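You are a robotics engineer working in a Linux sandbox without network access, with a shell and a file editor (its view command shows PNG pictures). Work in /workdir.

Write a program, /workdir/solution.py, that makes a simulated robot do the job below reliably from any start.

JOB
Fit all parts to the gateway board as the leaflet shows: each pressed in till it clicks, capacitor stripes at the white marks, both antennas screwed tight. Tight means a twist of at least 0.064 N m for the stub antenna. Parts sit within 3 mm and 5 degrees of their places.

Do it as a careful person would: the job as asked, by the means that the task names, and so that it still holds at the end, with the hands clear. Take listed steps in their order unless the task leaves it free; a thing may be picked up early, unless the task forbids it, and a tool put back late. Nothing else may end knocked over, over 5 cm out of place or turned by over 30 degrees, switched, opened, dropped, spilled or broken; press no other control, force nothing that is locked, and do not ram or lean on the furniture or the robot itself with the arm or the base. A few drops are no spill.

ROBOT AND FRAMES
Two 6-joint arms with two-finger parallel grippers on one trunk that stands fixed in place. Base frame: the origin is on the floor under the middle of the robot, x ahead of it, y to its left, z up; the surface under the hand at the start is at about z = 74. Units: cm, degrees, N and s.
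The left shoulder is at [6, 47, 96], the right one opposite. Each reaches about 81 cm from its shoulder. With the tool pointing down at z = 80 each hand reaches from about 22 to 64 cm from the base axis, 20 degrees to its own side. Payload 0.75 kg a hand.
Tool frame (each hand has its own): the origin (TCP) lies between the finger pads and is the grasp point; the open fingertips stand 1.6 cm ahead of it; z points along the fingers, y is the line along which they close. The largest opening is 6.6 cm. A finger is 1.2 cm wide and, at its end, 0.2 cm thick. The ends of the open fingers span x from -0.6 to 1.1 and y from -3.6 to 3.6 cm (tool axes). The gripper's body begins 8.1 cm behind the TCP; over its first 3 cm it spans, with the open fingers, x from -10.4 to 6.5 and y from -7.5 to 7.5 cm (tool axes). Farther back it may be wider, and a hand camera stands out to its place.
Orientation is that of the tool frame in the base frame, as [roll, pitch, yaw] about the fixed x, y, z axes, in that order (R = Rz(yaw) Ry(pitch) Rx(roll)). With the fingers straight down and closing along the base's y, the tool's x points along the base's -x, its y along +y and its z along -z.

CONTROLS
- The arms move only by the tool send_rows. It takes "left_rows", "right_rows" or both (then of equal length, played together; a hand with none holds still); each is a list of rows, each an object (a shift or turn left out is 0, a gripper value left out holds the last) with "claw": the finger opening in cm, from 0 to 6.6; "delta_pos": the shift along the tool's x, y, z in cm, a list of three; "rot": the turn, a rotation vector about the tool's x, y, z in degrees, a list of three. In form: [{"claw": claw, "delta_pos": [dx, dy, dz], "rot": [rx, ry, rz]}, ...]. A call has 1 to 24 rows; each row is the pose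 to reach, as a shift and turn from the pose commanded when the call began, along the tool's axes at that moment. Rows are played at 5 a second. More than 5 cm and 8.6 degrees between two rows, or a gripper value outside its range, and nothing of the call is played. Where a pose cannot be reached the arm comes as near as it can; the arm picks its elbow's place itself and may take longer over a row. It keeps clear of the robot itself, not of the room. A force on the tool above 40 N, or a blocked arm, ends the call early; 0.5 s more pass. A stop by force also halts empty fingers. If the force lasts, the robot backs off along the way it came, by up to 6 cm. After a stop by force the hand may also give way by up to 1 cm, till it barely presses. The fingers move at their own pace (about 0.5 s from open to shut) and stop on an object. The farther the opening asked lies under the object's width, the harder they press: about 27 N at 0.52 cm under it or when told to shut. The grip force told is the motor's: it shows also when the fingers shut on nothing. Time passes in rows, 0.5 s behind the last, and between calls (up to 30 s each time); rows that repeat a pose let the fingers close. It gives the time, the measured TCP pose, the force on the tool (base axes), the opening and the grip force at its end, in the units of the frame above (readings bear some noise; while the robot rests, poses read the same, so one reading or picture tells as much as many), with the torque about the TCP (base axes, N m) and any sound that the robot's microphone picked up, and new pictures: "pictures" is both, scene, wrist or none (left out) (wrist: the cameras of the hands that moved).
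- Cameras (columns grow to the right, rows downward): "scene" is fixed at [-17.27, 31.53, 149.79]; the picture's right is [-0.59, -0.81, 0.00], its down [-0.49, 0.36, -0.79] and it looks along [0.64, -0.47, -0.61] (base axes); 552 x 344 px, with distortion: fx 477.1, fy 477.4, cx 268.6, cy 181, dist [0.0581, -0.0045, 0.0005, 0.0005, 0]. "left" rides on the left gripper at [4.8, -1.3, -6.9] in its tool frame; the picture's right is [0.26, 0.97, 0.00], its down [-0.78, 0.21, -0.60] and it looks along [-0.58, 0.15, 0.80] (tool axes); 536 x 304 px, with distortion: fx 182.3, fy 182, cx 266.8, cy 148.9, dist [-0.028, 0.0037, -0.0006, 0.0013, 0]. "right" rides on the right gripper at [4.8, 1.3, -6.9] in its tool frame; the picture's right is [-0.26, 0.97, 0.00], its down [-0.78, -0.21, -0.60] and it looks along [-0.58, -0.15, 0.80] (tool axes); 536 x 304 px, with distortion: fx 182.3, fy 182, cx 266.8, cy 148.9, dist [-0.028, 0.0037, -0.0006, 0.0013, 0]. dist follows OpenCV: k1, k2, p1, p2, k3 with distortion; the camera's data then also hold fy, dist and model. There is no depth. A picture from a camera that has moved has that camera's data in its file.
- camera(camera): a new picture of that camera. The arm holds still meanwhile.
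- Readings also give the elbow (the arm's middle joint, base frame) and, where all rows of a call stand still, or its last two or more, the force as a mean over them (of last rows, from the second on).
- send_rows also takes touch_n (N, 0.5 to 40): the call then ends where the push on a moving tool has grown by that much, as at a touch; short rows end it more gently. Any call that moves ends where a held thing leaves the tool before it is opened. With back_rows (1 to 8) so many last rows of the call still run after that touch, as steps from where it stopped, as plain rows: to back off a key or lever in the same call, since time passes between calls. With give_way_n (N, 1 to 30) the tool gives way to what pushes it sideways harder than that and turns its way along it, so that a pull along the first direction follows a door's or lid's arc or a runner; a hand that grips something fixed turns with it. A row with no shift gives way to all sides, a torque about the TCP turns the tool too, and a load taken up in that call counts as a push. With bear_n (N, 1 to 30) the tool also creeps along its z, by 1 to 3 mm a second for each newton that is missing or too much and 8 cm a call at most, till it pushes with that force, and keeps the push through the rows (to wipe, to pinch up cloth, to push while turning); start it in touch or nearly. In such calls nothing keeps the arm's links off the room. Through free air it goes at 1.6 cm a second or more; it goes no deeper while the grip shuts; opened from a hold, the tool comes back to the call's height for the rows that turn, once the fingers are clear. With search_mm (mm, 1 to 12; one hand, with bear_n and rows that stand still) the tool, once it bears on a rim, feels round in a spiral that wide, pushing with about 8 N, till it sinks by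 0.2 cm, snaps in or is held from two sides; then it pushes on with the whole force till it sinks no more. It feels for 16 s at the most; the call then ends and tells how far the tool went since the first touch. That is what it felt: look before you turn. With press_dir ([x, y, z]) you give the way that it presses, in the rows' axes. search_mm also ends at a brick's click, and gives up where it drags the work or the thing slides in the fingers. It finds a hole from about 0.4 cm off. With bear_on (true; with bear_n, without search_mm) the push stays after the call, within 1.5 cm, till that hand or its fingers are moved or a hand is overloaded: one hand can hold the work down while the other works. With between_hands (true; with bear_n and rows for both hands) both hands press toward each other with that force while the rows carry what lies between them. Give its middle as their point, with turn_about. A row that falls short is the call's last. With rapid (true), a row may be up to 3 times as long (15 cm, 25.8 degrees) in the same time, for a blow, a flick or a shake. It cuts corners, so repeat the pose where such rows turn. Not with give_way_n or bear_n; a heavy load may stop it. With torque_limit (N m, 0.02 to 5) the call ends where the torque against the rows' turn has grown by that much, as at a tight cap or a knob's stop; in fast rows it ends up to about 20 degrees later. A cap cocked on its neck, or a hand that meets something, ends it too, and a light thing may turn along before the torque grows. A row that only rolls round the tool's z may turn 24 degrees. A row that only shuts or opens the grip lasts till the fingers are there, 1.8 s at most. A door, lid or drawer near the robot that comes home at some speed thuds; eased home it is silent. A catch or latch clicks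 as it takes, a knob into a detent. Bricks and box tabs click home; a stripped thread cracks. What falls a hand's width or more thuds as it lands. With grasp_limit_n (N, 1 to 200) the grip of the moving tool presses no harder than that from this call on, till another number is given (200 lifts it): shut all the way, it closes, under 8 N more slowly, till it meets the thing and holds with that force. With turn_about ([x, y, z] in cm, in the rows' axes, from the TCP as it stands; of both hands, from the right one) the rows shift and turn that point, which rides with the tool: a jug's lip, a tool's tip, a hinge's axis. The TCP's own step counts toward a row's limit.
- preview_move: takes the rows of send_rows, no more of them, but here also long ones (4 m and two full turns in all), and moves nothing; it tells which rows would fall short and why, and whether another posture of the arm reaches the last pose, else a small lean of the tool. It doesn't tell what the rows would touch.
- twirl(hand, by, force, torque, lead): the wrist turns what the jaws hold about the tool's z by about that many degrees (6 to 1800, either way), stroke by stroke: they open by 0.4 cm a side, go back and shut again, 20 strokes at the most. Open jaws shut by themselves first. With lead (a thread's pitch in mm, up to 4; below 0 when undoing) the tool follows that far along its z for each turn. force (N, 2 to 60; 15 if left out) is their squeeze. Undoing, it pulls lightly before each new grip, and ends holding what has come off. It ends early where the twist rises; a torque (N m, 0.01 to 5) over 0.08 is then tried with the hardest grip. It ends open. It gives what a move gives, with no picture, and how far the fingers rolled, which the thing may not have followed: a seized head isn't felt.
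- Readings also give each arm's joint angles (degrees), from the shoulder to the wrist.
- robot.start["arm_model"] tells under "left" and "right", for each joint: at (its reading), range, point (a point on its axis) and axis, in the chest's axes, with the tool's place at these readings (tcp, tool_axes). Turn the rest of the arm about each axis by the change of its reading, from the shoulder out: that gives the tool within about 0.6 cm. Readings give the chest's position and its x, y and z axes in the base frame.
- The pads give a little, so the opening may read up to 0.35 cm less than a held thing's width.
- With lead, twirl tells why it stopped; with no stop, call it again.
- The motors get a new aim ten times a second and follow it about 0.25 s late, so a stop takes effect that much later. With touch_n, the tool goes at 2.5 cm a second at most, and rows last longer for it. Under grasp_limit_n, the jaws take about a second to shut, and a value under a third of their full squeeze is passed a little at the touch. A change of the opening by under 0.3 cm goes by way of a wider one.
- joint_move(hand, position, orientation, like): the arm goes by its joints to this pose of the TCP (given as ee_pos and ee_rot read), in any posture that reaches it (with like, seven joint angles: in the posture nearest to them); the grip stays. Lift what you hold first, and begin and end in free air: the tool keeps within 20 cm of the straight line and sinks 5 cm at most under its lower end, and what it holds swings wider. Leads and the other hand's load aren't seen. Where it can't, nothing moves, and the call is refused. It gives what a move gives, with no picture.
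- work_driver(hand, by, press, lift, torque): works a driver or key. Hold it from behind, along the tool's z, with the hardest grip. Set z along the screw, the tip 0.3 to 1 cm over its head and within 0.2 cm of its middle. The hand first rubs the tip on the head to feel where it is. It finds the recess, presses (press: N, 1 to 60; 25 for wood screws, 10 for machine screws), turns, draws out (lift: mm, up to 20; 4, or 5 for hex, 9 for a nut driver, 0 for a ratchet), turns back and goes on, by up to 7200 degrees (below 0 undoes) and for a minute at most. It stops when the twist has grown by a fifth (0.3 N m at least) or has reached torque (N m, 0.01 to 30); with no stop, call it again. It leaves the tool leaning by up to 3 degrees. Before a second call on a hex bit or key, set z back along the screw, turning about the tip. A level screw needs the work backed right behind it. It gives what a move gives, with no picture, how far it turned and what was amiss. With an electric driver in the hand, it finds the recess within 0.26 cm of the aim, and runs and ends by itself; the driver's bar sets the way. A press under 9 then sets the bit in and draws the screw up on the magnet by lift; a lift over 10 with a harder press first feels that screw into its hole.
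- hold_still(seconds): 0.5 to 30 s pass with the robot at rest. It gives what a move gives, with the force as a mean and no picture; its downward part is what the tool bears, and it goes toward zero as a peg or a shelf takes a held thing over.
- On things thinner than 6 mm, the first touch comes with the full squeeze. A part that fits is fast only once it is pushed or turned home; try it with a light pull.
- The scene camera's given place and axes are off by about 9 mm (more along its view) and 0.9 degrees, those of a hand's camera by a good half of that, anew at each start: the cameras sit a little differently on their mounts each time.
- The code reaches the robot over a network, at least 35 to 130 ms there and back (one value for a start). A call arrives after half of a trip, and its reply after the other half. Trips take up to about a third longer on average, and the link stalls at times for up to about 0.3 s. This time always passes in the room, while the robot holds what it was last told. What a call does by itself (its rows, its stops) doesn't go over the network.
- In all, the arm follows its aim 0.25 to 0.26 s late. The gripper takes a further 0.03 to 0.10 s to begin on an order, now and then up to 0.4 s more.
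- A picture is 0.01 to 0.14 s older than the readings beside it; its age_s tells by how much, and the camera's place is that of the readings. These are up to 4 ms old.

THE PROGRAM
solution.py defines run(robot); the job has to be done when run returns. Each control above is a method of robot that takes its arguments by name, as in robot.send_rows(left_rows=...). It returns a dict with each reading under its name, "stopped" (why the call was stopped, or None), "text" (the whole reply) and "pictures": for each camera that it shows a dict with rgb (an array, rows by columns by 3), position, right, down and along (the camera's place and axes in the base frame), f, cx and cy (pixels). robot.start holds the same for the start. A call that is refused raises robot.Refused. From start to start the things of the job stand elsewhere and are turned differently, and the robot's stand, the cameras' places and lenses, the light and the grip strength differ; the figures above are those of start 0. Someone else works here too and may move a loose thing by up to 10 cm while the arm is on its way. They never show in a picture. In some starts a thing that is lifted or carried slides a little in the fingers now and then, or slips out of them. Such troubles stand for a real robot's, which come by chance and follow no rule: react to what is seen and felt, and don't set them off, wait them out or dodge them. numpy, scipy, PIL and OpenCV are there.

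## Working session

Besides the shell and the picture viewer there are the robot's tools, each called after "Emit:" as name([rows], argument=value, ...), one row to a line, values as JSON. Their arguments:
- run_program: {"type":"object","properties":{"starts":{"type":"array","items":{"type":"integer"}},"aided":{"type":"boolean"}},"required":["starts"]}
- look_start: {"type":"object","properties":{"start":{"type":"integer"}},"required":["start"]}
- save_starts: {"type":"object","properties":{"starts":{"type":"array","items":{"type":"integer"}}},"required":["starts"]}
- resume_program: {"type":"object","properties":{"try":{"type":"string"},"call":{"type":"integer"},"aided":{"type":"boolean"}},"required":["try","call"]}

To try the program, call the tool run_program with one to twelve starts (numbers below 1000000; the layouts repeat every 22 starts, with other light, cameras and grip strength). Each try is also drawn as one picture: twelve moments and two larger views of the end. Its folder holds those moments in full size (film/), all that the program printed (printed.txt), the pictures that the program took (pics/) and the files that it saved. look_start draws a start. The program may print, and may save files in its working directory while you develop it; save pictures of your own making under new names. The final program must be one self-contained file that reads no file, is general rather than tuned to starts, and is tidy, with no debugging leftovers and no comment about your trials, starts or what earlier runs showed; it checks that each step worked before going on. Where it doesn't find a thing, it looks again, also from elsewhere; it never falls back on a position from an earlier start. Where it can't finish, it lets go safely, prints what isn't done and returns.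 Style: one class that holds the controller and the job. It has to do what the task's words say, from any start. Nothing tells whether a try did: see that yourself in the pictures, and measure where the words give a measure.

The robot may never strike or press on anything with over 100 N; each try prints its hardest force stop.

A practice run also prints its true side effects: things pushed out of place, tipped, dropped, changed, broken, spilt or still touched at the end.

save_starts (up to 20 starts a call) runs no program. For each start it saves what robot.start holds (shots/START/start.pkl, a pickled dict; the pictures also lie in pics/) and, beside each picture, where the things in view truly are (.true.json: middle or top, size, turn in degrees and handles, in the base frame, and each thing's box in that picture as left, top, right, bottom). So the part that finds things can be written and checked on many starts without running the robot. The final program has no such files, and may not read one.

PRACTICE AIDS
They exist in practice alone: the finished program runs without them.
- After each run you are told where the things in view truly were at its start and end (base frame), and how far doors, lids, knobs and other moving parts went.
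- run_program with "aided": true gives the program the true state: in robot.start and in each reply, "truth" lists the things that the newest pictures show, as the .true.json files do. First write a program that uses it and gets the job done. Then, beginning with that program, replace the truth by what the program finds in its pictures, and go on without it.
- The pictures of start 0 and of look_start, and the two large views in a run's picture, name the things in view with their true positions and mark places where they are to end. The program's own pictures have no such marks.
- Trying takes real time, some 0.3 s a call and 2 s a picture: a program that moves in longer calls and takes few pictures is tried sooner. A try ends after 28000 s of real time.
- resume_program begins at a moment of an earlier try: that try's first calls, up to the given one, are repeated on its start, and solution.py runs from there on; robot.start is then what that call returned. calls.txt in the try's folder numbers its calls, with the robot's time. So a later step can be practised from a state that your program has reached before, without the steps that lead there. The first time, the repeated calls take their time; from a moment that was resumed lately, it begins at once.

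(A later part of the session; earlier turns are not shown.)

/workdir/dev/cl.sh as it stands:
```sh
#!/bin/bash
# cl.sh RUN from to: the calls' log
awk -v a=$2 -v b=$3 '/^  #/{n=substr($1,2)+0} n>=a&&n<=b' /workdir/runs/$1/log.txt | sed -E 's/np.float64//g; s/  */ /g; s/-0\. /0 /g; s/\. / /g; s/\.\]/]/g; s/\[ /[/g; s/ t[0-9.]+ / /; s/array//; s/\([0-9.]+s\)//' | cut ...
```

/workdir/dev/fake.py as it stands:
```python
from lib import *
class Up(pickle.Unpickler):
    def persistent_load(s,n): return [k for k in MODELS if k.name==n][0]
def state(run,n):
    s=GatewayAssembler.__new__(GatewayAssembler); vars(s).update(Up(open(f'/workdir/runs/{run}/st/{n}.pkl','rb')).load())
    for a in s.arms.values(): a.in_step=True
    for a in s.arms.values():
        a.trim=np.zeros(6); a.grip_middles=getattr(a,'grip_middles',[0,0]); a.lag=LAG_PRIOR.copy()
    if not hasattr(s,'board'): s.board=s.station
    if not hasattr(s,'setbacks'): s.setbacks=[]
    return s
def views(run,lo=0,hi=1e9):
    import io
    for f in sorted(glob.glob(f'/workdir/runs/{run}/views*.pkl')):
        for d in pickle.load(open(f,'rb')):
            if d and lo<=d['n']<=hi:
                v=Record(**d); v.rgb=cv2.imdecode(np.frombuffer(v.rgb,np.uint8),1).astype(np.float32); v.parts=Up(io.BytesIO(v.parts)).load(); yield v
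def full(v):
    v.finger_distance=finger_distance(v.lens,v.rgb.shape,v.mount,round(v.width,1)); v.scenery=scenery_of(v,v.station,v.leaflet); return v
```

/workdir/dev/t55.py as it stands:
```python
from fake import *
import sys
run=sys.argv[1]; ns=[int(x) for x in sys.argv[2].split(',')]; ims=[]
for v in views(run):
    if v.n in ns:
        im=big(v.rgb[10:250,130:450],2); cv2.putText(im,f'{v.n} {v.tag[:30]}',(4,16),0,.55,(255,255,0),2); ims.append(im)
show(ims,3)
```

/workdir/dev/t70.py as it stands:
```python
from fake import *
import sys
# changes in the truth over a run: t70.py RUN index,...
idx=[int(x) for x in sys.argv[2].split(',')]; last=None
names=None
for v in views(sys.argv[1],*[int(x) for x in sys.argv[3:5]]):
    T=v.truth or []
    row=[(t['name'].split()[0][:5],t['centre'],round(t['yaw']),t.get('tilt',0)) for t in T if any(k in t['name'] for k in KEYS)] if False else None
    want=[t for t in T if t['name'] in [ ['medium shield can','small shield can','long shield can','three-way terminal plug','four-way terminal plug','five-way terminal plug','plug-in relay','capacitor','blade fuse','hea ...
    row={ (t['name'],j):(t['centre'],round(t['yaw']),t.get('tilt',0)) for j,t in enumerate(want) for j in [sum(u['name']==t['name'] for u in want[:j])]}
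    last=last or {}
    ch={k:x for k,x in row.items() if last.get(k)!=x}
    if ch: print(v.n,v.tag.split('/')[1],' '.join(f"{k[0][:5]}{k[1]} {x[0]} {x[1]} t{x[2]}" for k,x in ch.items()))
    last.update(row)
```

```bash
cd /workdir/dev; ./cl.sh 027_start14 701 730 150; ./cl.sh 027_start14 782 801 150; python t55.py 027_start14 582,703,704,715,782,783,791,801,877
```

```text
 #701 lift/pick l* [-21.17 9.62 1.29] rv [34.8 93.5 76.5] F [6 -9 -8] w 2.05 26.6 
REFIT 1 [0.02 0 -0.01 2.12 -0.35 -2.12] 0.8258484583108283
 #702 travel/go_over l* [-9.7 8.33 6.03] rv [-15.5 -71.5 -87.9] F [-10 9 2] w 2.05 26.2 
 #703 travel/go_over l* [0.03 8.46 1.39] rv [0.1 -0.2 0.2] F [-5 4 4] w 2.05 26.7 
REFIT 1 [0 0 0 0 0 0] 0.8258484583108283
 #704 creep/sight_socket l* [0.03 8.44 0.53] rv [-0.1 -0.3 0.2] F [-3 2 3] w 2.05 26.5 
REFIT 1 [0 0 0 0 0 -0] 0.8258484583108283
SIGHT_SOCKET seat [0 8.53 -0.52] fix [0 0.03 0.03] part-seat [0.03 -0.08 1.05 -0.05 -0.35 0.23] 
 #705 creep/line_up l* [0.15 8.46 0.49] rv [-0.1 -0.5 0.4] F [8 -5 -2] w 2.05 26.8 
 #706 creep/line_up l* [0.12 8.47 0.47] rv [0 -0.3 0.5] F [0 0 -2] w 2.05 26.7 
 #707 dip/touch_down l* [0.08 8.56 0.12] rv [0.2 -0.1 0.5] F [2 -1 5] w 2.05 26.4 
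 #708 bear/feel_in l* [-0.05 8.57 -0.01] rv [0 0.4 0.6] F [1 0 6] w 2.05 26.8 
 #709 bear/feel_in l* [-0.05 8.58 -0.03] rv [-0.4 0.4 0.7] F [-2 3 13] w 2.05 26.6 
 #710 bear/feel_in l* [-0.02 8.57 -0.11] rv [-0.8 0.9 1.2] F [3 -2 16] w 2.05 26.4 
FEEL_IN capacitor False off [-0.02 0.04 0.4 -0.73 0.85 1.22] depth 0.60 
 #711 dip/hop l* [-0.04 8.54 -0.14] rv [-0.7 0.9 1.2] F [4 -3 -8] w 2.05 26.5 
 #712 dip/hop l* [-0.05 8.55 -0.14] rv [-0.6 0.7 0.9] F [5 -4 -8] w 2.05 26.4 
 #713 dip/hop l* [-0.03 8.54 -0.06] rv [-0.7 0.3 0.7] F [13 -10 -11] w 2.05 26.7 
 #714 dip/hop l* [-0.04 8.55 0.07] rv [-0.7 0.2 0.5] F [11 -8 -11] w 2.05 26.9 
 #715 rest/insert l* [-0.03 8.58 0.05] rv [-0.6 -0.1 0.3] F [4 -2 -2] w 2.05 27.2 
 #716 creep/line_up l* [0.03 8.51 -0.11] rv [-1 -0.4 0 ] F [-3 4 5] w 2.05 27.2 
 #717 creep/line_up l* [0.03 8.52 -0.11] rv [-1.2 -0.2 0.2] F [5 -2 -2] w 2.05 26.3 
 #718 creep/line_up l* [0 8.53 -0.06] rv [-1.4 -0.1 0 ] F [3 -1 -2] w 2.05 26.9 
 #719 creep/line_up l* [0 8.53 -0.02] rv [-1.7 -0.1 0 ] F [-2 3 -2] w 2.05 26.4 
 #720 dip/touch_down l* [0.01 8.53 0.02] rv [-1.9 0.3 0.2] F [-6 6 7] w 2.05 26.8 
 #721 bear/feel_in l* [0.01 8.54 0 ] rv [-2.6 1.1 0.7] F [0 1 7] w 2.05 26.5 
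 #722 bear/feel_in l* [0.01 8.54 -0.06] rv [-3.6 2 1.4] F [4 -2 10] w 2.05 26.5 
 #723 bear/feel_in l* [0.01 8.54 -0.07] rv [-4.7 3.3 2.1] F [4 -1 17] w 2.05 26.7 
FEEL_IN capacitor False off [0.01 0.01 0.44 -4.62 3.28 2.13] depth 0.60 
 #724 dip/hop l* [-0.07 8.53 -0.07] rv [-4.9 3.3 2.1] F [10 -8 -11] w 2.05 27.0 
 #725 dip/hop l* [-0.05 8.53 0.06] rv [-5.1 3 2 ] F [17 -13 -13] w 2.05 26.9 
 #726 dip/hop l* [-0.05 8.53 0.08] rv [-5.1 3 1.9] F [8 -4 -11] w 2.05 27.1 
 #727 dip/hop l* [0.2 8.31 1.21] rv [-5.9 2.4 2 ] F [14 -10 -6] w 2.05 26.6 
 #728 rest/insert l* [0.15 8.26 1.28] rv [-6.1 2.5 2 ] F [6 -4 -3] w 2.05 26.8 
 #729 creep/line_up l* [0.05 8.15 1.15] rv [-0.2 0.2 0.3] F [-4 5 -3] w 2.05 27.2 
 #730 creep/line_up l* [0.2 8.17 1.12] rv [0 -0.1 0.4] F [3 -1 -2] w 2.05 27.6 
 #782 travel/go_over l* [0.38 8.62 1.33] rv [0.1 -0.3 0.4] F [-5 3 5] w 2.03 28.1 
REFIT 1 [0 0 0 0 0 0] 0.8728149540249948
 #783 creep/sight_socket l* [0.21 8.46 0.7 ] rv [-0.5 -0.3 -0.1] F [2 0 3] w 2.02 27.8 
REFIT 1 [0 0 0 0 0 0] 0.8728149540249948
SIGHT_SOCKET seat [0.02 8.55 -0.53] fix [0.02 0.05 0.02] part-seat [0.19 -0.09 1.22 -0.46 -0.24 0.05] 
 #784 creep/line_up l* [-0.03 8.53 0.38] rv [-0.1 0.1 -0.6] F [-2 2 -3] w 2.04 28.0 
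 #785 creep/line_up l* [0.12 8.43 0.5 ] rv [-0.6 0.2 0 ] F [3 -1 -1] w 2.03 27.9 
 #786 dip/touch_down l* [0.12 8.42 0.3 ] rv [-0.7 0.2 0.2] F [-1 0 5] w 2.03 27.8 
 #787 bear/feel_in l* [0.12 8.44 0.28] rv [-0.5 0.3 0.4] F [5 -4 7] w 2.03 27.7 
 #788 bear/feel_in l* [0.12 8.45 0.27] rv [-0.5 0 0.4] F [3 -2 11] w 2.03 28.2 
 #789 bear/feel_in l* [0.19 8.51 0.25] rv [-0.5 0 0.6] F [1 -2 18] w 2.04 27.9 
FEEL_IN capacitor False off [0.17 -0.04 0.78 -0.43 0.06 0.77] depth 0.60 
 #790 dip/hop l* [0.24 8.4 0.69] rv [-0.6 -0.2 0.6] F [5 -5 -6] w 2.02 28.0 
 #791 rest/insert l* [0.31 8.4 0.77] rv [-0.7 -0.3 0.8] F [9 -6 -4] w 2.02 27.9 
 #792 creep/line_up l* [-0.03 8.51 0.57] rv [-0.2 -0.2 -0.2] F [0 0 -3] w 2.02 26.8 
 #793 creep/line_up l* [0.15 8.57 0.55] rv [-0.1 -0.4 0.1] F [2 0 -2] w 2.02 27.6 
 #794 creep/line_up l* [0.15 8.52 0.6 ] rv [-0.3 -0.3 0.3] F [6 -6 -3] w 2.02 27.6 
 #795 creep/line_up l* [-0.09 8.57 0.53] rv [0 -0.2 -0.4] F [-3 2 -1] w 2.02 28.1 
 #796 dip/touch_down l* [-0.08 8.55 0.39] rv [0 -0.1 -0.4] F [-7 5 6] w 2.02 27.7 
 #797 bear/feel_in l* [-0.07 8.55 0.38] rv [0 -0.1 -0.4] F [-2 1 9] w 2.02 28.1 
 #798 bear/feel_in l* [-0.05 8.54 0.36] rv [0 -0.3 -0.4] F [0 0 13] w 2.02 27.8 
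 #799 bear/feel_in l* [-0.05 8.51 0.37] rv [-0.2 -0.3 -0.4] F [-2 0 19] w 2.02 27.6 
FEEL_IN capacitor False off [-0.07 -0.03 0.89 -0.2 -0.34 -0.21] depth 0.60 
 #800 dip/hop l* [-0.12 8.43 0.8 ] rv [-0.7 -0.5 -0.4] F [7 -7 -8] w 2.02 27.7 
 #801 rest/insert l* [-0.15 8.44 0.82] rv [-0.6 -0.5 -0.4] F [3 -2 -2] w 2.02 28.1 
```

View /workdir/v/a.png

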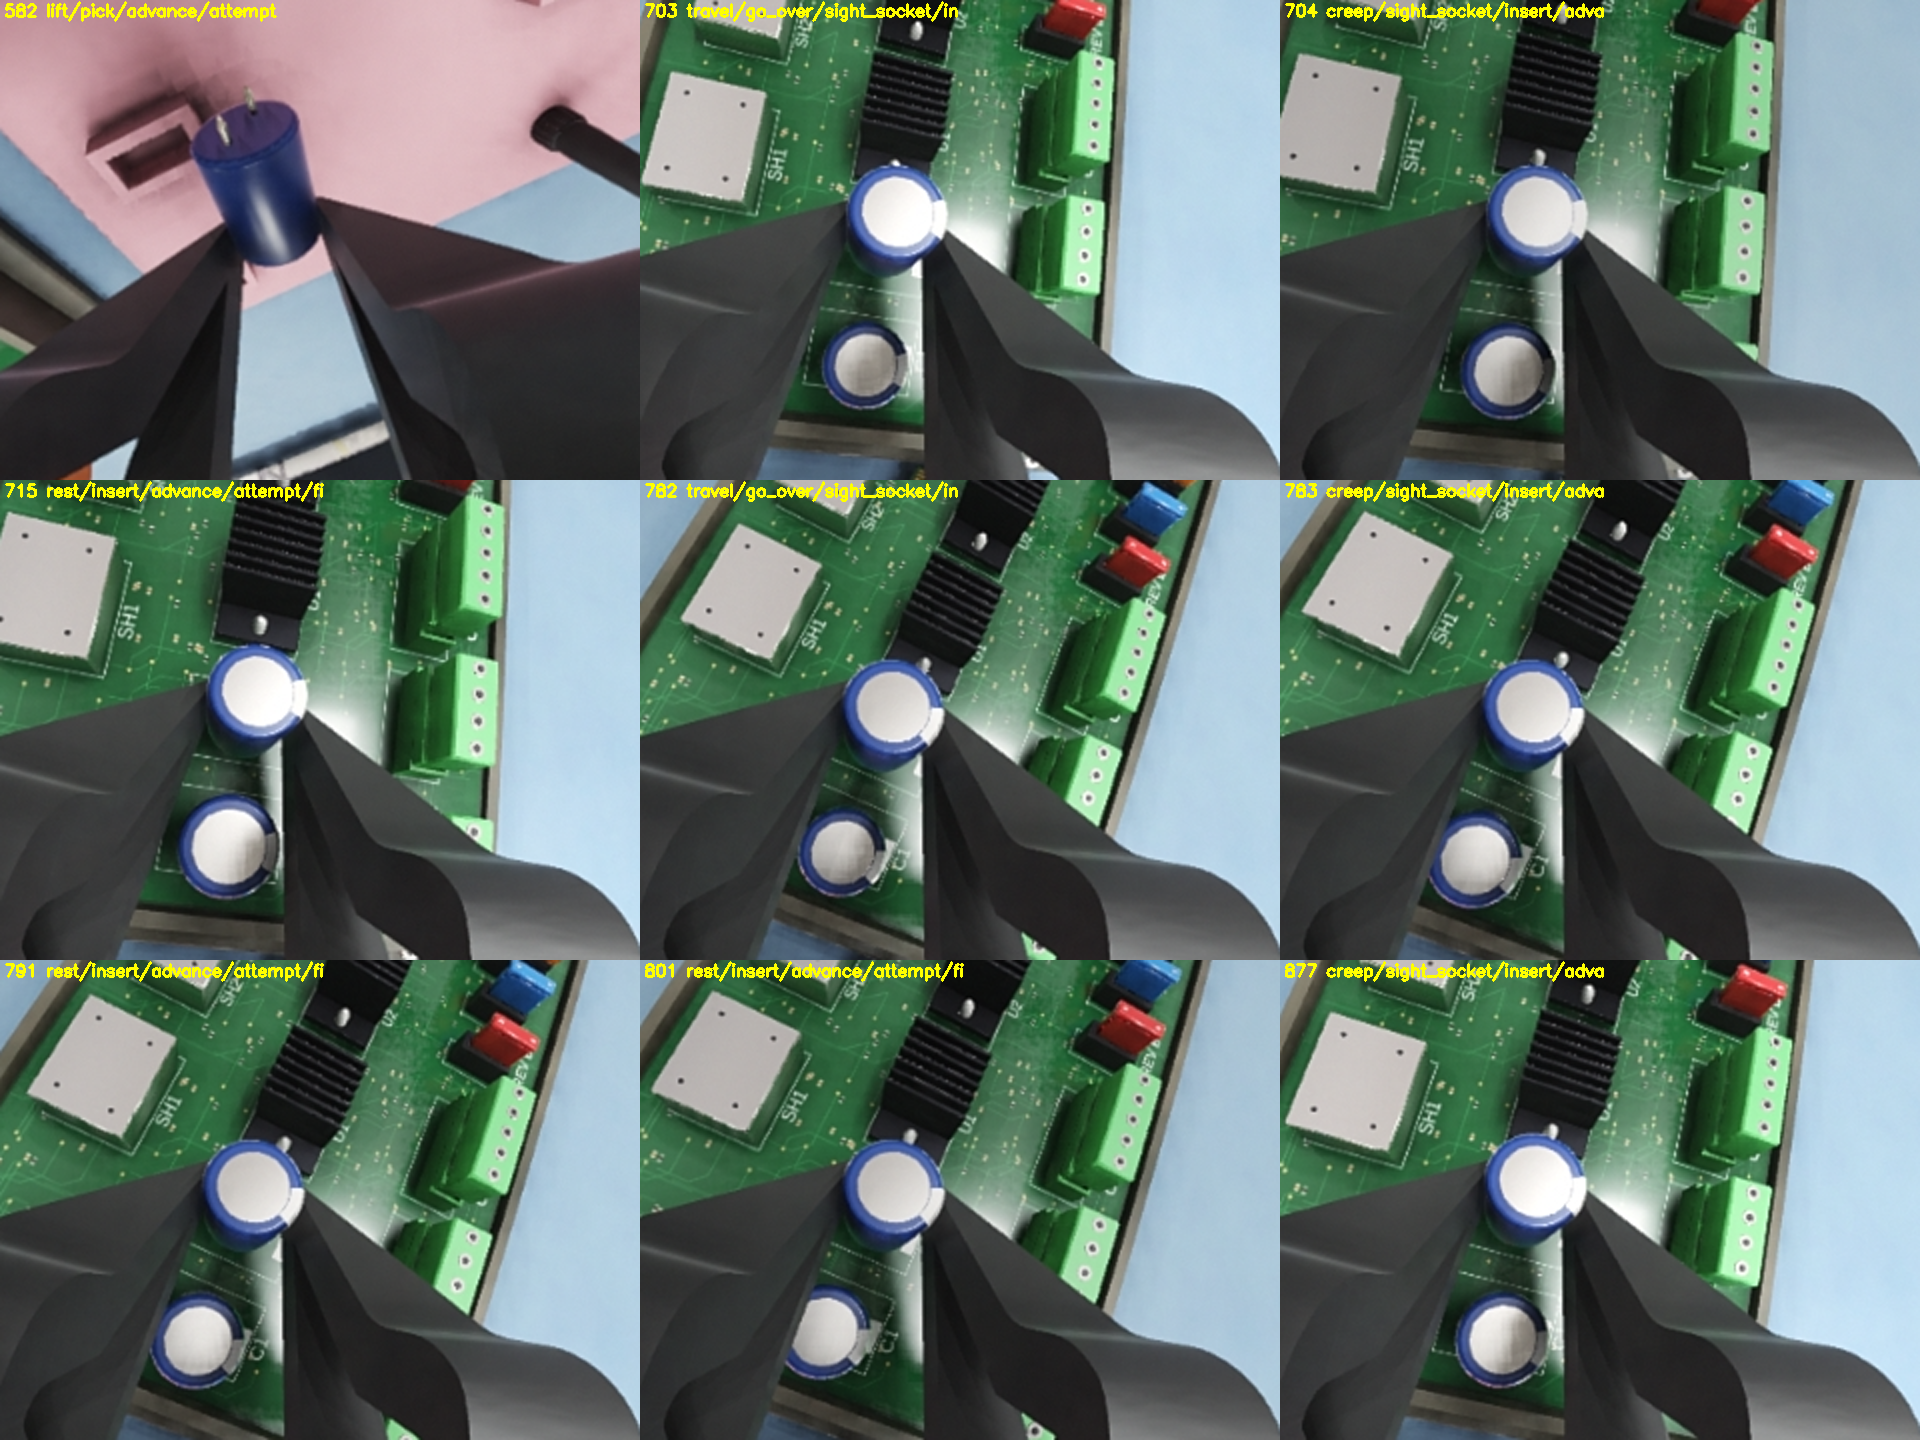

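```bash
cd /workdir/dev; for r in ../runs/02[67]_*; do awk -v r=${r:8} '/^PLAN capacitor.*-> (left|right) C[12]/{if(p)print r,p,n; match($0,/-> .*camup[^(]*/); p=substr($0,RSTART+3,RLENGTH-3); n=0; next} /^PLAN/{if(p)print r,p,n; p=""} /dip\/touch_down/{n++} END{if(p)print r,p,n}' $r/log.txt; done | sed -E 's/ +/ /g; s/more0 //' ; grep -n "^def hand_skin" -A22 ../src/b_model.py; grep -n "^FINGER" -A3 ../src/b_model.py;  grep -n "^SOCKETS" -A14 ../src/b_model.py; grep -n "^def clearance" -A22 ../src/*.py | cut -d- -f3-
```

```text
026_start1 right C1 slant 2>15 w2.18+1.4 tip[0. 0.24 1.5 ] y[ 1. -0. 0.] camup 0.0>0.3 4
026_start1 right C2 slant 47>45 w2.15+1.4 tip[-0.08 0.08 2.58] y[0.71 0.71 0. ] camup -0.7>0.7 1
026_start10 right C1 slant 15>15 w2.18+1.4 tip[0.23 0.06 1.5 ] y[ 0.26 -0.97 0. ] camup 0.3>0.3 0
026_start10 right C1 slant 45>45 w2.15+1.4 tip[ 0.17 -0.17 1.74] y[-0.71 -0.71 0. ] camup -0.7>0.7 0
026_start10 right C1 slant 45>45 w2.15+1.4 tip[ 0.17 -0.17 1.74] y[-0.71 -0.71 0. ] camup -0.7>0.7 5
026_start10 right C2 slant 50>45 w2.15+0.5 tip[0.08 0.08 2.58] y[ 0.71 -0.71 0. ] camup -0.6>0.7 1
026_start11 left C1 slant 45>45 w2.18+1.4 tip[-0.09 -0.35 1.74] y[-0.97 0.26 0. ] camup -0.7>0.7 1
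026_start11 right C2 slant 45>45 w2.18+1.4 tip[ 0.23 -0.06 2.94] y[-0.26 -0.97 0. ] camup -0.7>0.7 1
026_start4 right C1 slant 0>0 w2.17+1.4 tip[ 0.1 -0.06 1.5 ] y[-0.5 -0.87 0. ] camup -0.0>0.0 2
026_start4 right C2 slant 46>45 w2.17+1.4 tip[-0.12 0.21 2.46] y[0.87 0.5 0. ] camup -0.7>0.7 1
026_start6 right C1 slant 45>45 w2.15+1.4 tip[ 0.17 -0.17 1.74] y[-0.71 -0.71 0. ] camup -0.7>0.7 1
026_start6 right C2 slant 46>45 w2.17+1.4 tip[-0.06 0.1 2.58] y[0.87 0.5 0. ] camup -0.7>0.7 1
026_start7 left C1 slant 49>45 w2.18+0.9 tip[0. 0. 1.74] y[-0.97 -0.26 0. ] camup -0.7>0.7 1
026_start7 right C2 slant 46>45 w2.15+1.4 tip[ 0.25 -0.25 3.18] y[-0.71 -0.71 0. ] camup -0.7>0.7 0
026_start7 right C2 slant 45>45 w2.15+1.4 tip[ 0.25 -0.25 3.18] y[-0.71 -0.71 0. ] camup -0.7>0.7 1
026_start8 right C1 slant 5>15 w2.18+1.4 tip[-0. -0.24 1.5 ] y[ 1. -0. 0.] camup -0.1>-0.3 1
026_start8 right C2 slant 45>45 w2.15+1.4 tip[0.17 0.17 2.46] y[ 0.71 -0.71 0. ] camup -0.7>0.7 1
027_start11 right C1 slant 47>45 w2.18+0.9 tip[ 0.12 -0. 1.74] y[-0. -1. 0.] camup -0.7>0.7 1
027_start11 left C2 slant 48>45 w2.18+1.4 tip[0. 0. 1.74] y[-1. 0. 0.] camup -0.7>0.7 1
027_start13 right C1 slant 46>45 w2.17+1.4 tip[ 0.1 -0.06 1.74] y[-0.5 -0.87 0. ] camup -0.7>0.7 1
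027_start13 right C2 slant 47>45 w2.17+0.5 tip[ 0.31 -0.18 3.54] y[-0.5 -0.87 0. ] camup -0.7>0.7 5
027_start14 left C1 slant 48>45 w2.18+1.4 tip[-0.03 -0.12 1.74] y[-0.97 0.26 0. ] camup -0.7>0.7 1
027_start14 left C2 slant 48>45 w2.18+0.9 tip[-0. -0.12 1.74] y[-1. 0. 0.] camup -0.7>0.7 6
027_start14 left C2 slant 45>45 w2.18+1.4 tip[-0. -0.36 1.74] y[-1. 0. 0.] camup -0.7>0.7 8
027_start14 left C2 slant 46>45 w2.18+1.4 tip[-0. -0.12 1.74] y[-1. 0. 0.] camup -0.7>0.7 1
027_start15 right C1 slant 45>45 w2.18+1.4 tip[0.35 0.09 1.74] y[ 0.26 -0.97 0. ] camup -0.7>0.7 2
027_start15 right C2 slant 46>45 w2.17+1.4 tip[ 0.31 -0.18 3.54] y[-0.5 -0.87 0. ] camup -0.7>0.7 0
027_start15 right C2 slant 45>45 w2.18+1.4 tip[0.35 0.09 1.74] y[ 0.26 -0.97 0. ] camup -0.7>0.7 4
027_start16 right C1 slant 47>45 w2.17+0.9 tip[0.1 0.06 1.74] y[ 0.5 -0.87 0. ] camup -0.7>0.7 0
027_start16 right C1 slant 45>45 w2.18+1.4 tip[0.23 0.06 1.74] y[ 0.26 -0.97 0. ] camup -0.7>0.7 0
027_start17 right C1 slant 46>45 w2.17+1.4 tip[0.31 0.18 1.74] y[ 0.5 -0.87 0. ] camup -0.7>0.7 0
027_start17 right C1 slant 46>45 w2.17+1.4 tip[ 0.21 -0.12 1.74] y[-0.5 -0.87 0. ] camup -0.7>0.7 2
027_start17 right C2 slant 45>45 w2.18+1.4 tip[0.23 0.06 1.74] y[ 0.26 -0.97 0. ] camup -0.7>0.7 4
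027_start18 right C1 slant 50>45 w2.18+0.9 tip[0.12 0.03 1.74] y[ 0.26 -0.97 0. ] camup -0.6>0.7 0
027_start18 right C1 slant 46>45 w2.18+1.4 tip[ 0.24 -0. 1.74] y[-0. -1. 0.] camup -0.7>0.7 0
027_start18 right C1 slant 45>45 w2.17+1.4 tip[ 0.31 -0.18 1.74] y[-0.5 -0.87 0. ] camup -0.7>0.7 0
027_start18 right C1 slant 47>45 w2.17+1.4 tip[ 0.21 -0.12 1.74] y[-0.5 -0.87 0. ] camup -0.7>0.7 1
126:def hand_skin(mount, width):
127-    """Points on the hand in the tool's frame, and the room that each should keep beyond the fingertips' own."""
128-    finger = FINGER_SKIN + width / 2 * EY
129-    points = np.r_[finger, finger @ MIRROR, BODY_SKIN, apply(mount, CAMERA_SKIN)]
130-    return points, np.clip(0.07 * (0.5 - points[:, 2]), 0, 0.6)
131-
132-
133-def placed(body, place):
134-    """A body at a pose, as an obstacle: its face planes and its bounding box."""
135-    normals, corners = body.planes[:, :3] @ place[:3, :3].T, apply(place, body.vertices)
136-    return Record(normals=normals.astype(np.float32), low=corners.min(0), high=corners.max(0),
137-                  heights=(body.planes[:, 3] - normals @ place[:3, 3]).astype(np.float32), body=body, place=place)
138-
139-
140-def clearance(tools, points, margins, obstacles, limit=2.0):
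141-    """For each tool pose, the least distance (up to the limit) of the points from the table and the obstacles."""
142-    tools = tools.astype(np.float32)
143-    spots = tools[:, :3, :3] @ points.T.astype(np.float32) + tools[:, :3, 3:]
144-    room = np.minimum((spots[:, 2] - TABLE_HEIGHT - margins).min(1), limit)
145-    reach = limit + margins.max()
146-    low, high = spots.min(2) - reach, spots.max(2) + reach
147-    for obstacle in obstacles:
148-        close = np.nonzero((low < obstacle.high).all(1) & (high > obstacle.low).all(1))[0]
81:FINGER_EDGES = np.array([[[0.85, 0.236, 1.48], [1.499, 1.634, -1.76]],
82-                         [[-2.411, 0.632, -4.75], [-0.253, 0.033, 1.17]],
83-                         [[0.055, 0.0, 1.52], [0.686, 0.01, 1.55]]])
84:FINGER_SHAPE = (
85-    [(-0.1, 0, 1.55), (0.8, 0, 1.58), (0.84, 0.2, 1.58), (-0.1, 0.2, 1.55)]
86-    + [(x, y, -3.5) for x in (-1.96, 1.85) for y in (0.5, 2.39)],
87-    [(x, y, z) for x, z in ((1.85, -3.5), (2.7, -4.7), (2.95, -5.5), (2.7, -6.3), (1.8, -8.1), (-2.2, -8.1),
--
89:FINGERS = [(solid(np.array(shape) * [1, side, 1]), side) for side in (1, -1) for shape in FINGER_SHAPE]
90-BRACKET = solid([(x, y, z) for x, z in ((-2, -11.5), (-6.3, -11.5), (-10.4, -9.6), (-11.3, -12), (-2, -14))
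91-                 for y in (-2.3, 2.3)])
92-RAIL = block(4.4, 15.0, (-11.5, -8.1))
--
121:FINGER_SKIN = finger_skin()
122-BODY_SKIN = np.r_[skin(BRACKET, 1.8), skin(RAIL, 1.8)]
123-CAMERA_SKIN = skin(block(1.8, 1.8, (-1.9, 0)), 1.0)
124-
256:SOCKETS = {
257-    "SH1": ((5.75, 5.97), (2.45, 3.2), 0.6), "SH2": ((5.75, 0.79), (2.27, 2.27), 0.6),
258-    "SH3": ((5.75, -5.16), (2.06, 4.41), 0.6), "U1": ((0, 3.8), (0.6, 4.0), 1.0), "U2": ((0, -1.6), (0.6, 4.0), 1.0),
259-    "F1": ((-5.57, -1.6), (2.15, 0.8), 0.85), "F2": ((-5.57, -4.2), (2.15, 0.8), 0.85),
260-    "J1": ((-5.79, 11.6), (1.32, 2.57), 1.0), "J2": ((-5.79, 7.5), (1.32, 3.34), 1.0),
261-    "J3": ((-5.79, 2.7), (1.32, 4.1), 1.0), "K1": ((-5.57, -7.0), (2.35, 1.55), 1.0),
262-    "K2": ((-5.57, -9.6), (2.35, 1.55), 1.0), "K3": ((-5.57, -12.2), (2.35, 1.55), 1.0),
263-    "C1": ((0, 11.9), (1.4, 0.4), 0.05), "C2": ((0, 8.5), (1.4, 0.4), 0.05),
264-    "M1": ((0, -6.8), (0.85, 3.5), 0.9), "M2": ((0, -11.37), (0.85, 3.5), 0.9),
265-    "ANT1": ((5.93, 11.9), (1.0, 1.0), 1.2), "ANT2": ((5.93, -11.9), (1.0, 1.0), 1.2)}
266-FIXTURES = [block((x - a / 2, x + a / 2), (y - b / 2, y + b / 2), (0, h)) for (x, y), (a, b), h in SOCKETS.values()]
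267-# The plugs' headers have a wall at the back, of this height.
268-HEADER_WALL = 1.6
269-FIXTURES += [block((x + 0.5, x + a / 2), (y - b / 2 + 0.1, y + b / 2 - 0.1), (0, HEADER_WALL))
270-             for (x, y), (a, b), _ in map(SOCKETS.get, ("J1", "J2", "J3"))]
../src/b_model.py:140:def clearance(tools, points, margins, obstacles, limit=2.0):
    """For each tool pose, the least distance (up to the limit) of the points from the table and the obstacles."""
    tools = tools.astype(np.float32)
    spots = tools[:, :3, :3] @ points.T.astype(np.float32) + tools[:, :3, 3:]
    room = np.minimum((spots[:, 2] - TABLE_HEIGHT - margins).min(1), limit)
    reach = limit + margins.max()
    low, high = spots.min(2) - reach, spots.max(2) + reach
    for obstacle in obstacles:
        close = np.nonzero((low < obstacle.high).all(1) & (high > obstacle.low).all(1))[0]
        if len(close):
            mine = spots[close]
            near = ((mine > (obstacle.low - reach).astype(np.float32)[:, None])
                    & (mine < (obstacle.high + reach).astype(np.float32)[:, None])).all(1)
            owner, index = np.nonzero(near)
            distance = (obstacle.normals @ mine[owner, :, index].T + obstacle.heights[:, None]).max(0)
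            np.minimum.at(room, close[owner], distance - margins[index])
    return room


def forward(hand, q):
    """The tool's pose at these joint angles."""
    upper = about(EZ, q[..., 0]) @ about(EY, q[..., 1])
    fore = upper @ about(EY, q[..., 2])
```

```bash
cd /workdir/dev; ./cl.sh 027_start17 500 515 200 | grep -v "creep\|rest/"; python t70.py 027_start17 7 490 530;  ./cl.sh 027_start15 606 624 200;  python t70.py 027_start15 7 600 640; grep -B3 "does not sit\|not gripped" ../runs/02[56]*/log.txt | grep "REFIT\|TROUBLE" | cut -c1-140
```

```text
 #502 lift/let_go r [-15.08 -10.45 3.03] z [-0.2 0.07 -0.98] F [-2 0 -6] w 3.51 0.1 
CHECKPOINT 502 capacitor [32.6 -30.2 75.1] up[-0.87 0.5 0 ] m1.05 cpu 144
 #503 travel/look_from r [-16.02 -12.05 3.14] z [-0.1 0.18 -0.98] F [7 4 -4] w 3.51 0.0 
PERCEIVE capacitor [32.2 -30.1 75.1] up[-0.63 0.78 0 ] m1.10; purple radio card [36.8 5.6 74.6] up[1 0 -0] m0.15; purple radio card [35 6.1 77.3] up[-0.42 -0.9 -0.12] m0.44 lean 
CHECKPOINT 504 capacitor [58.7 -38.1 75.4] up[-0.75 -0.66 0 ] m0.70 cpu 146
 #505 travel/look_from r [9.14 -19.19 3.66] z [0.2 0 -0.98] F [-12 -2 2] w 6.59 0.0 
 #506 travel/look_from r [8.08 -17.95 8.31] z [0.18 -0.06 -0.98] F [-13 -3 1] w 6.59 0.1 
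 #507 travel/look_from r [8.47 -16.73 3.38] z [0.17 -0.11 -0.98] F [-8 -3 3] w 6.59 0.0 
PERCEIVE capacitor [58.6 -38 75.6] up[-0.74 -0.67 0 ] m0.83 ex 
CHECKPOINT 507 capacitor [58.6 -38 75.6] up[-0.74 -0.67 0 ] m0.83 ex cpu 148
PLAN capacitor [58.6 -38 75.6] up[-0.74 -0.67 0 ] m0.83 ex -> right C1 more0 slant 46>45 w2.17+1.4 tip[0.31 0.18 1.74] y[0.5 -0.87 0 ] camup -0.7>0.7 
 #508 travel/go_over r [8.96 -17.96 6.15] z [-0.04 0.33 -0.94] F [-13 0 2] w 6.59 0.0 
 #509 travel/go_over r [10.67 -18.97 2.4 ] z [-0.02 0.72 -0.7 ] F [3 -1 3] w 6.59 0.1 
 #514 lift/pick r* [11.03 -16.51 1.99] rv [53.7 97.4 -105.1] F [-2 0 -6] w 2.06 28.1 
REFIT 1 [0.01 0 0 117.62 -0.02 -115.72] 0.4459423445567526
TROUBLE the capacitor does not sit in the hand as planned
491 look_from capac0 [57.9, -38.7, 75.6] -10 t90 capac1 [30.0, -33.0, 75.1] 72 t90
498 pick capac1 [30.4, -32.0, 78.1] 71 t90
499 go_over capac1 [32.2, -30.4, 76.2] 159 t90
504 look_from capac1 [31.7, -30.1, 75.1] 159 t90
514 pick capac0 [58.6, -38.8, 78.5] -9 t90
517 go_over capac0 [30.8, -22.9, 77.0] -71 t134
522 look_from capac0 [29.1, -23.3, 75.1] -41 t90
 #606 creep/lay_down r* [-16.74 -8.48 -1.28] rv [58.6 68.6 -14.5] F [0 2 13] w 2.06 28.7 
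 #607 rest/let_go r [-15.11 -9.46 -0.28] z [-0.4 -0.34 -0.85] F [4 3 -1] w 2.65 0.1 
 #608 lift/let_go r [-13.34 -8.19 3.08] z [-0.4 -0.34 -0.85] F [0 -1 -6] w 2.65 0.1 
CHECKPOINT 608 capacitor [32.7 -29.8 75.1] up[-0.85 0.52 0 ] m1.16 cpu 158
 #609 travel/look_from r [-14.72 -9.29 3.03] z [-0.21 0 -0.98] F [1 2 2] w 2.65 0.1 
 #610 rest/look_from r [-14.64 -9.3 2.99] z [-0.21 0 -0.98] F [-2 0 0] w 6.56 0.1 
 #611 travel/look_from r [-16.04 -8.2 2.66] z [0 -0.41 -0.91] F [0 2 3] w 6.56 0.0 
PERCEIVE capacitor [32.5 -30 75.1] up[-0.76 0.65 0 ] m1.13 ex 
CHECKPOINT 611 capacitor [32.5 -30 75.1] up[-0.76 0.65 0 ] m1.13 ex cpu 159
PLAN capacitor [32.5 -30 75.1] up[-0.76 0.65 0 ] m1.13 ex -> right C2 more0 slant 46>45 w2.17+1.4 tip[0.31 -0.18 3.54] y[-0.5 -0.87 0 ] camup -0.7>0.7 
 #612 rest/pick r [-16.02 -8.2 2.61] z [0 -0.41 -0.91] F [0 0 -1] w 3.52 0.0 
 #613 travel/go_over r [3.51 -5.02 14.35] z [0.71 0.18 -0.68] F [6 5 -1] w 3.52 0.1 
 #614 swing/travel r [2.71 -4.2 14.42] z [0.59 0.5 -0.64] F [9 4 -4] w 3.52 0.0 
 #615 travel/go_over r [-14.37 -12.51 1.84] z [-0.35 0.62 -0.7 ] F [-5 -1 4] w 3.52 0.1 
 #616 rest/pick r [-14.35 -12.54 1.81] z [-0.35 0.62 -0.7 ] F [-4 0 1] w 3.52 0.1 
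 #617 creep/pick r [-14.25 -12.35 0.38] z [-0.35 0.63 -0.69] F [-5 0 5] w 3.52 0.0 
 #618 creep/line_up r [-14.44 -12.33 0.47] z [-0.36 0.63 -0.69] F [-3 0 -0] w 3.52 0.1 
 #619 creep/pick r [-14 -12.24 -0.5 ] z [-0.35 0.63 -0.7 ] F [-7 -3 7] w 3.57 0.2 
 #620 creep/line_up r [-14.27 -12.21 -0.34] z [-0.36 0.63 -0.69] F [-4 -1 -0] w 3.56 0.1 
 #621 rest/pick r [-14.22 -12.22 -0.33] z [-0.36 0.63 -0.69] F [-1 -1 -1] w 1.18 0.1 
 #622 rest/let_go r [-14.15 -12.19 -0.31] z [-0.36 0.63 -0.69] F [3 0 -3] w 3.56 0.1 
 #623 lift/let_go r [-14.58 -12.72 3.15] z [-0.36 0.62 -0.69] F [6 0 -6] w 3.56 0.0 
TROUBLE the capacitor is not gripped as it should be
CHECKPOINT 623 capacitor [32.5 -30 75.1] up[-0.76 0.65 0 ] m1.13 cpu 160
 #624 travel/look_from r [-16.26 -11.05 3.03] z [0 0.21 -0.98] F [0 0 3] w 3.56 0.0 
602 pick capac0 [48.0, -8.1, 77.8] -90 t1 capac1 [39.1, -40.9, 78.1] 41 t90
604 go_over capac1 [32.5, -29.9, 76.0] -141 t90
610 look_from capac1 [32.2, -30.0, 75.1] -140 t90
625 look_from capac1 [26.3, -14.8, 75.1] 106 t90
../runs/025_start0/log.txt-REFIT -0.01 [-0.02 -0.    0.02 -0.    0.02 -0.  ] 
../runs/025_start0/log.txt:TROUBLE the red fuse does not sit in the hand as planned
../runs/025_start12/log.txt-REFIT -0.10 [-0.07  0.   -0.02 -0.   -0.01 -0.  ] 
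../runs/025_start12/log.txt:TROUBLE the red fuse does not sit in the hand as planned
../runs/025_start12/log.txt-REFIT -0.33 [-0.01  0.   -0.   -0.   -0.   -0.  ] 
../runs/025_start12/log.txt:TROUBLE the red fuse does not sit in the hand as planned
../runs/025_start12/log.txt-REFIT -0.11 [ 0.08 -0.    0.04 -0.    0.03 -0.  ] 
../runs/025_start12/log.txt:TROUBLE the red fuse does not sit in the hand as planned
../runs/025_start12/log.txt-REFIT -0.35 [ 0.11 -0.    0.03 -0.    0.   -0.  ] 
../runs/025_start12/log.txt:TROUBLE the red fuse does not sit in the hand as planned
../runs/025_start12/log.txt-REFIT 0.98 [ 0.83 -0.    0.71 -1.38 35.5   2.72] 0.6481668829082978
../runs/025_start12/log.txt:TROUBLE the capacitor does not sit in the hand as planned
../runs/026_start10/log.txt-REFIT 1 [ -0.02   0.     0.02   9.23   0.04 -34.8 ] 0.5638797219469213
../runs/026_start10/log.txt:TROUBLE the capacitor does not sit in the hand as planned
../runs/026_start10/log.txt:TROUBLE the capacitor is not gripped as it should be
../runs/026_start11/log.txt-REFIT 1 [ 0.04 -0.   -0.01 21.   -0.24 -0.05] 0.5617398411066477
../runs/026_start11/log.txt:TROUBLE the capacitor does not sit in the hand as planned
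../runs/026_start3/log.txt:TROUBLE the red fuse is not gripped as it should be
../runs/026_start3/log.txt:TROUBLE the red fuse is not gripped as it should be
../runs/026_start3/log.txt:TROUBLE the red fuse is not gripped as it should be
../runs/026_start3/log.txt:TROUBLE the red fuse is not gripped as it should be
../runs/026_start3/log.txt:TROUBLE the red fuse is not gripped as it should be
../runs/026_start3/log.txt:TROUBLE the red fuse is not gripped as it should be
../runs/026_start3/log.txt:TROUBLE the red fuse is not gripped as it should be
../runs/026_start3/log.txt:TROUBLE the red fuse is not gripped as it should be
../runs/026_start3/log.txt:TROUBLE the red fuse is not gripped as it should be
../runs/026_start4/log.txt-REFIT 1 [ -0.57   0.     0.15  13.3  172.39  50.01] 0.7394133341162916
../runs/026_start4/log.txt:TROUBLE the capacitor does not sit in the hand as planned
../runs/026_start6/log.txt-REFIT 0 [-0.01  0.   -0.   -0.   -0.    0.  ] 
../runs/026_start6/log.txt:TROUBLE the red fuse does not sit in the hand as planned
../runs/026_start6/log.txt:TROUBLE the red fuse is not gripped as it should be
../runs/026_start6/log.txt:TROUBLE the red fuse is not gripped as it should be
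../runs/026_start7/log.txt-REFIT 1 [ -0.01   0.    -0.01  18.96   0.05 -19.22] 0.5953338088587576
../runs/026_start7/log.txt:TROUBLE the capacitor does not sit in the hand as planned
```

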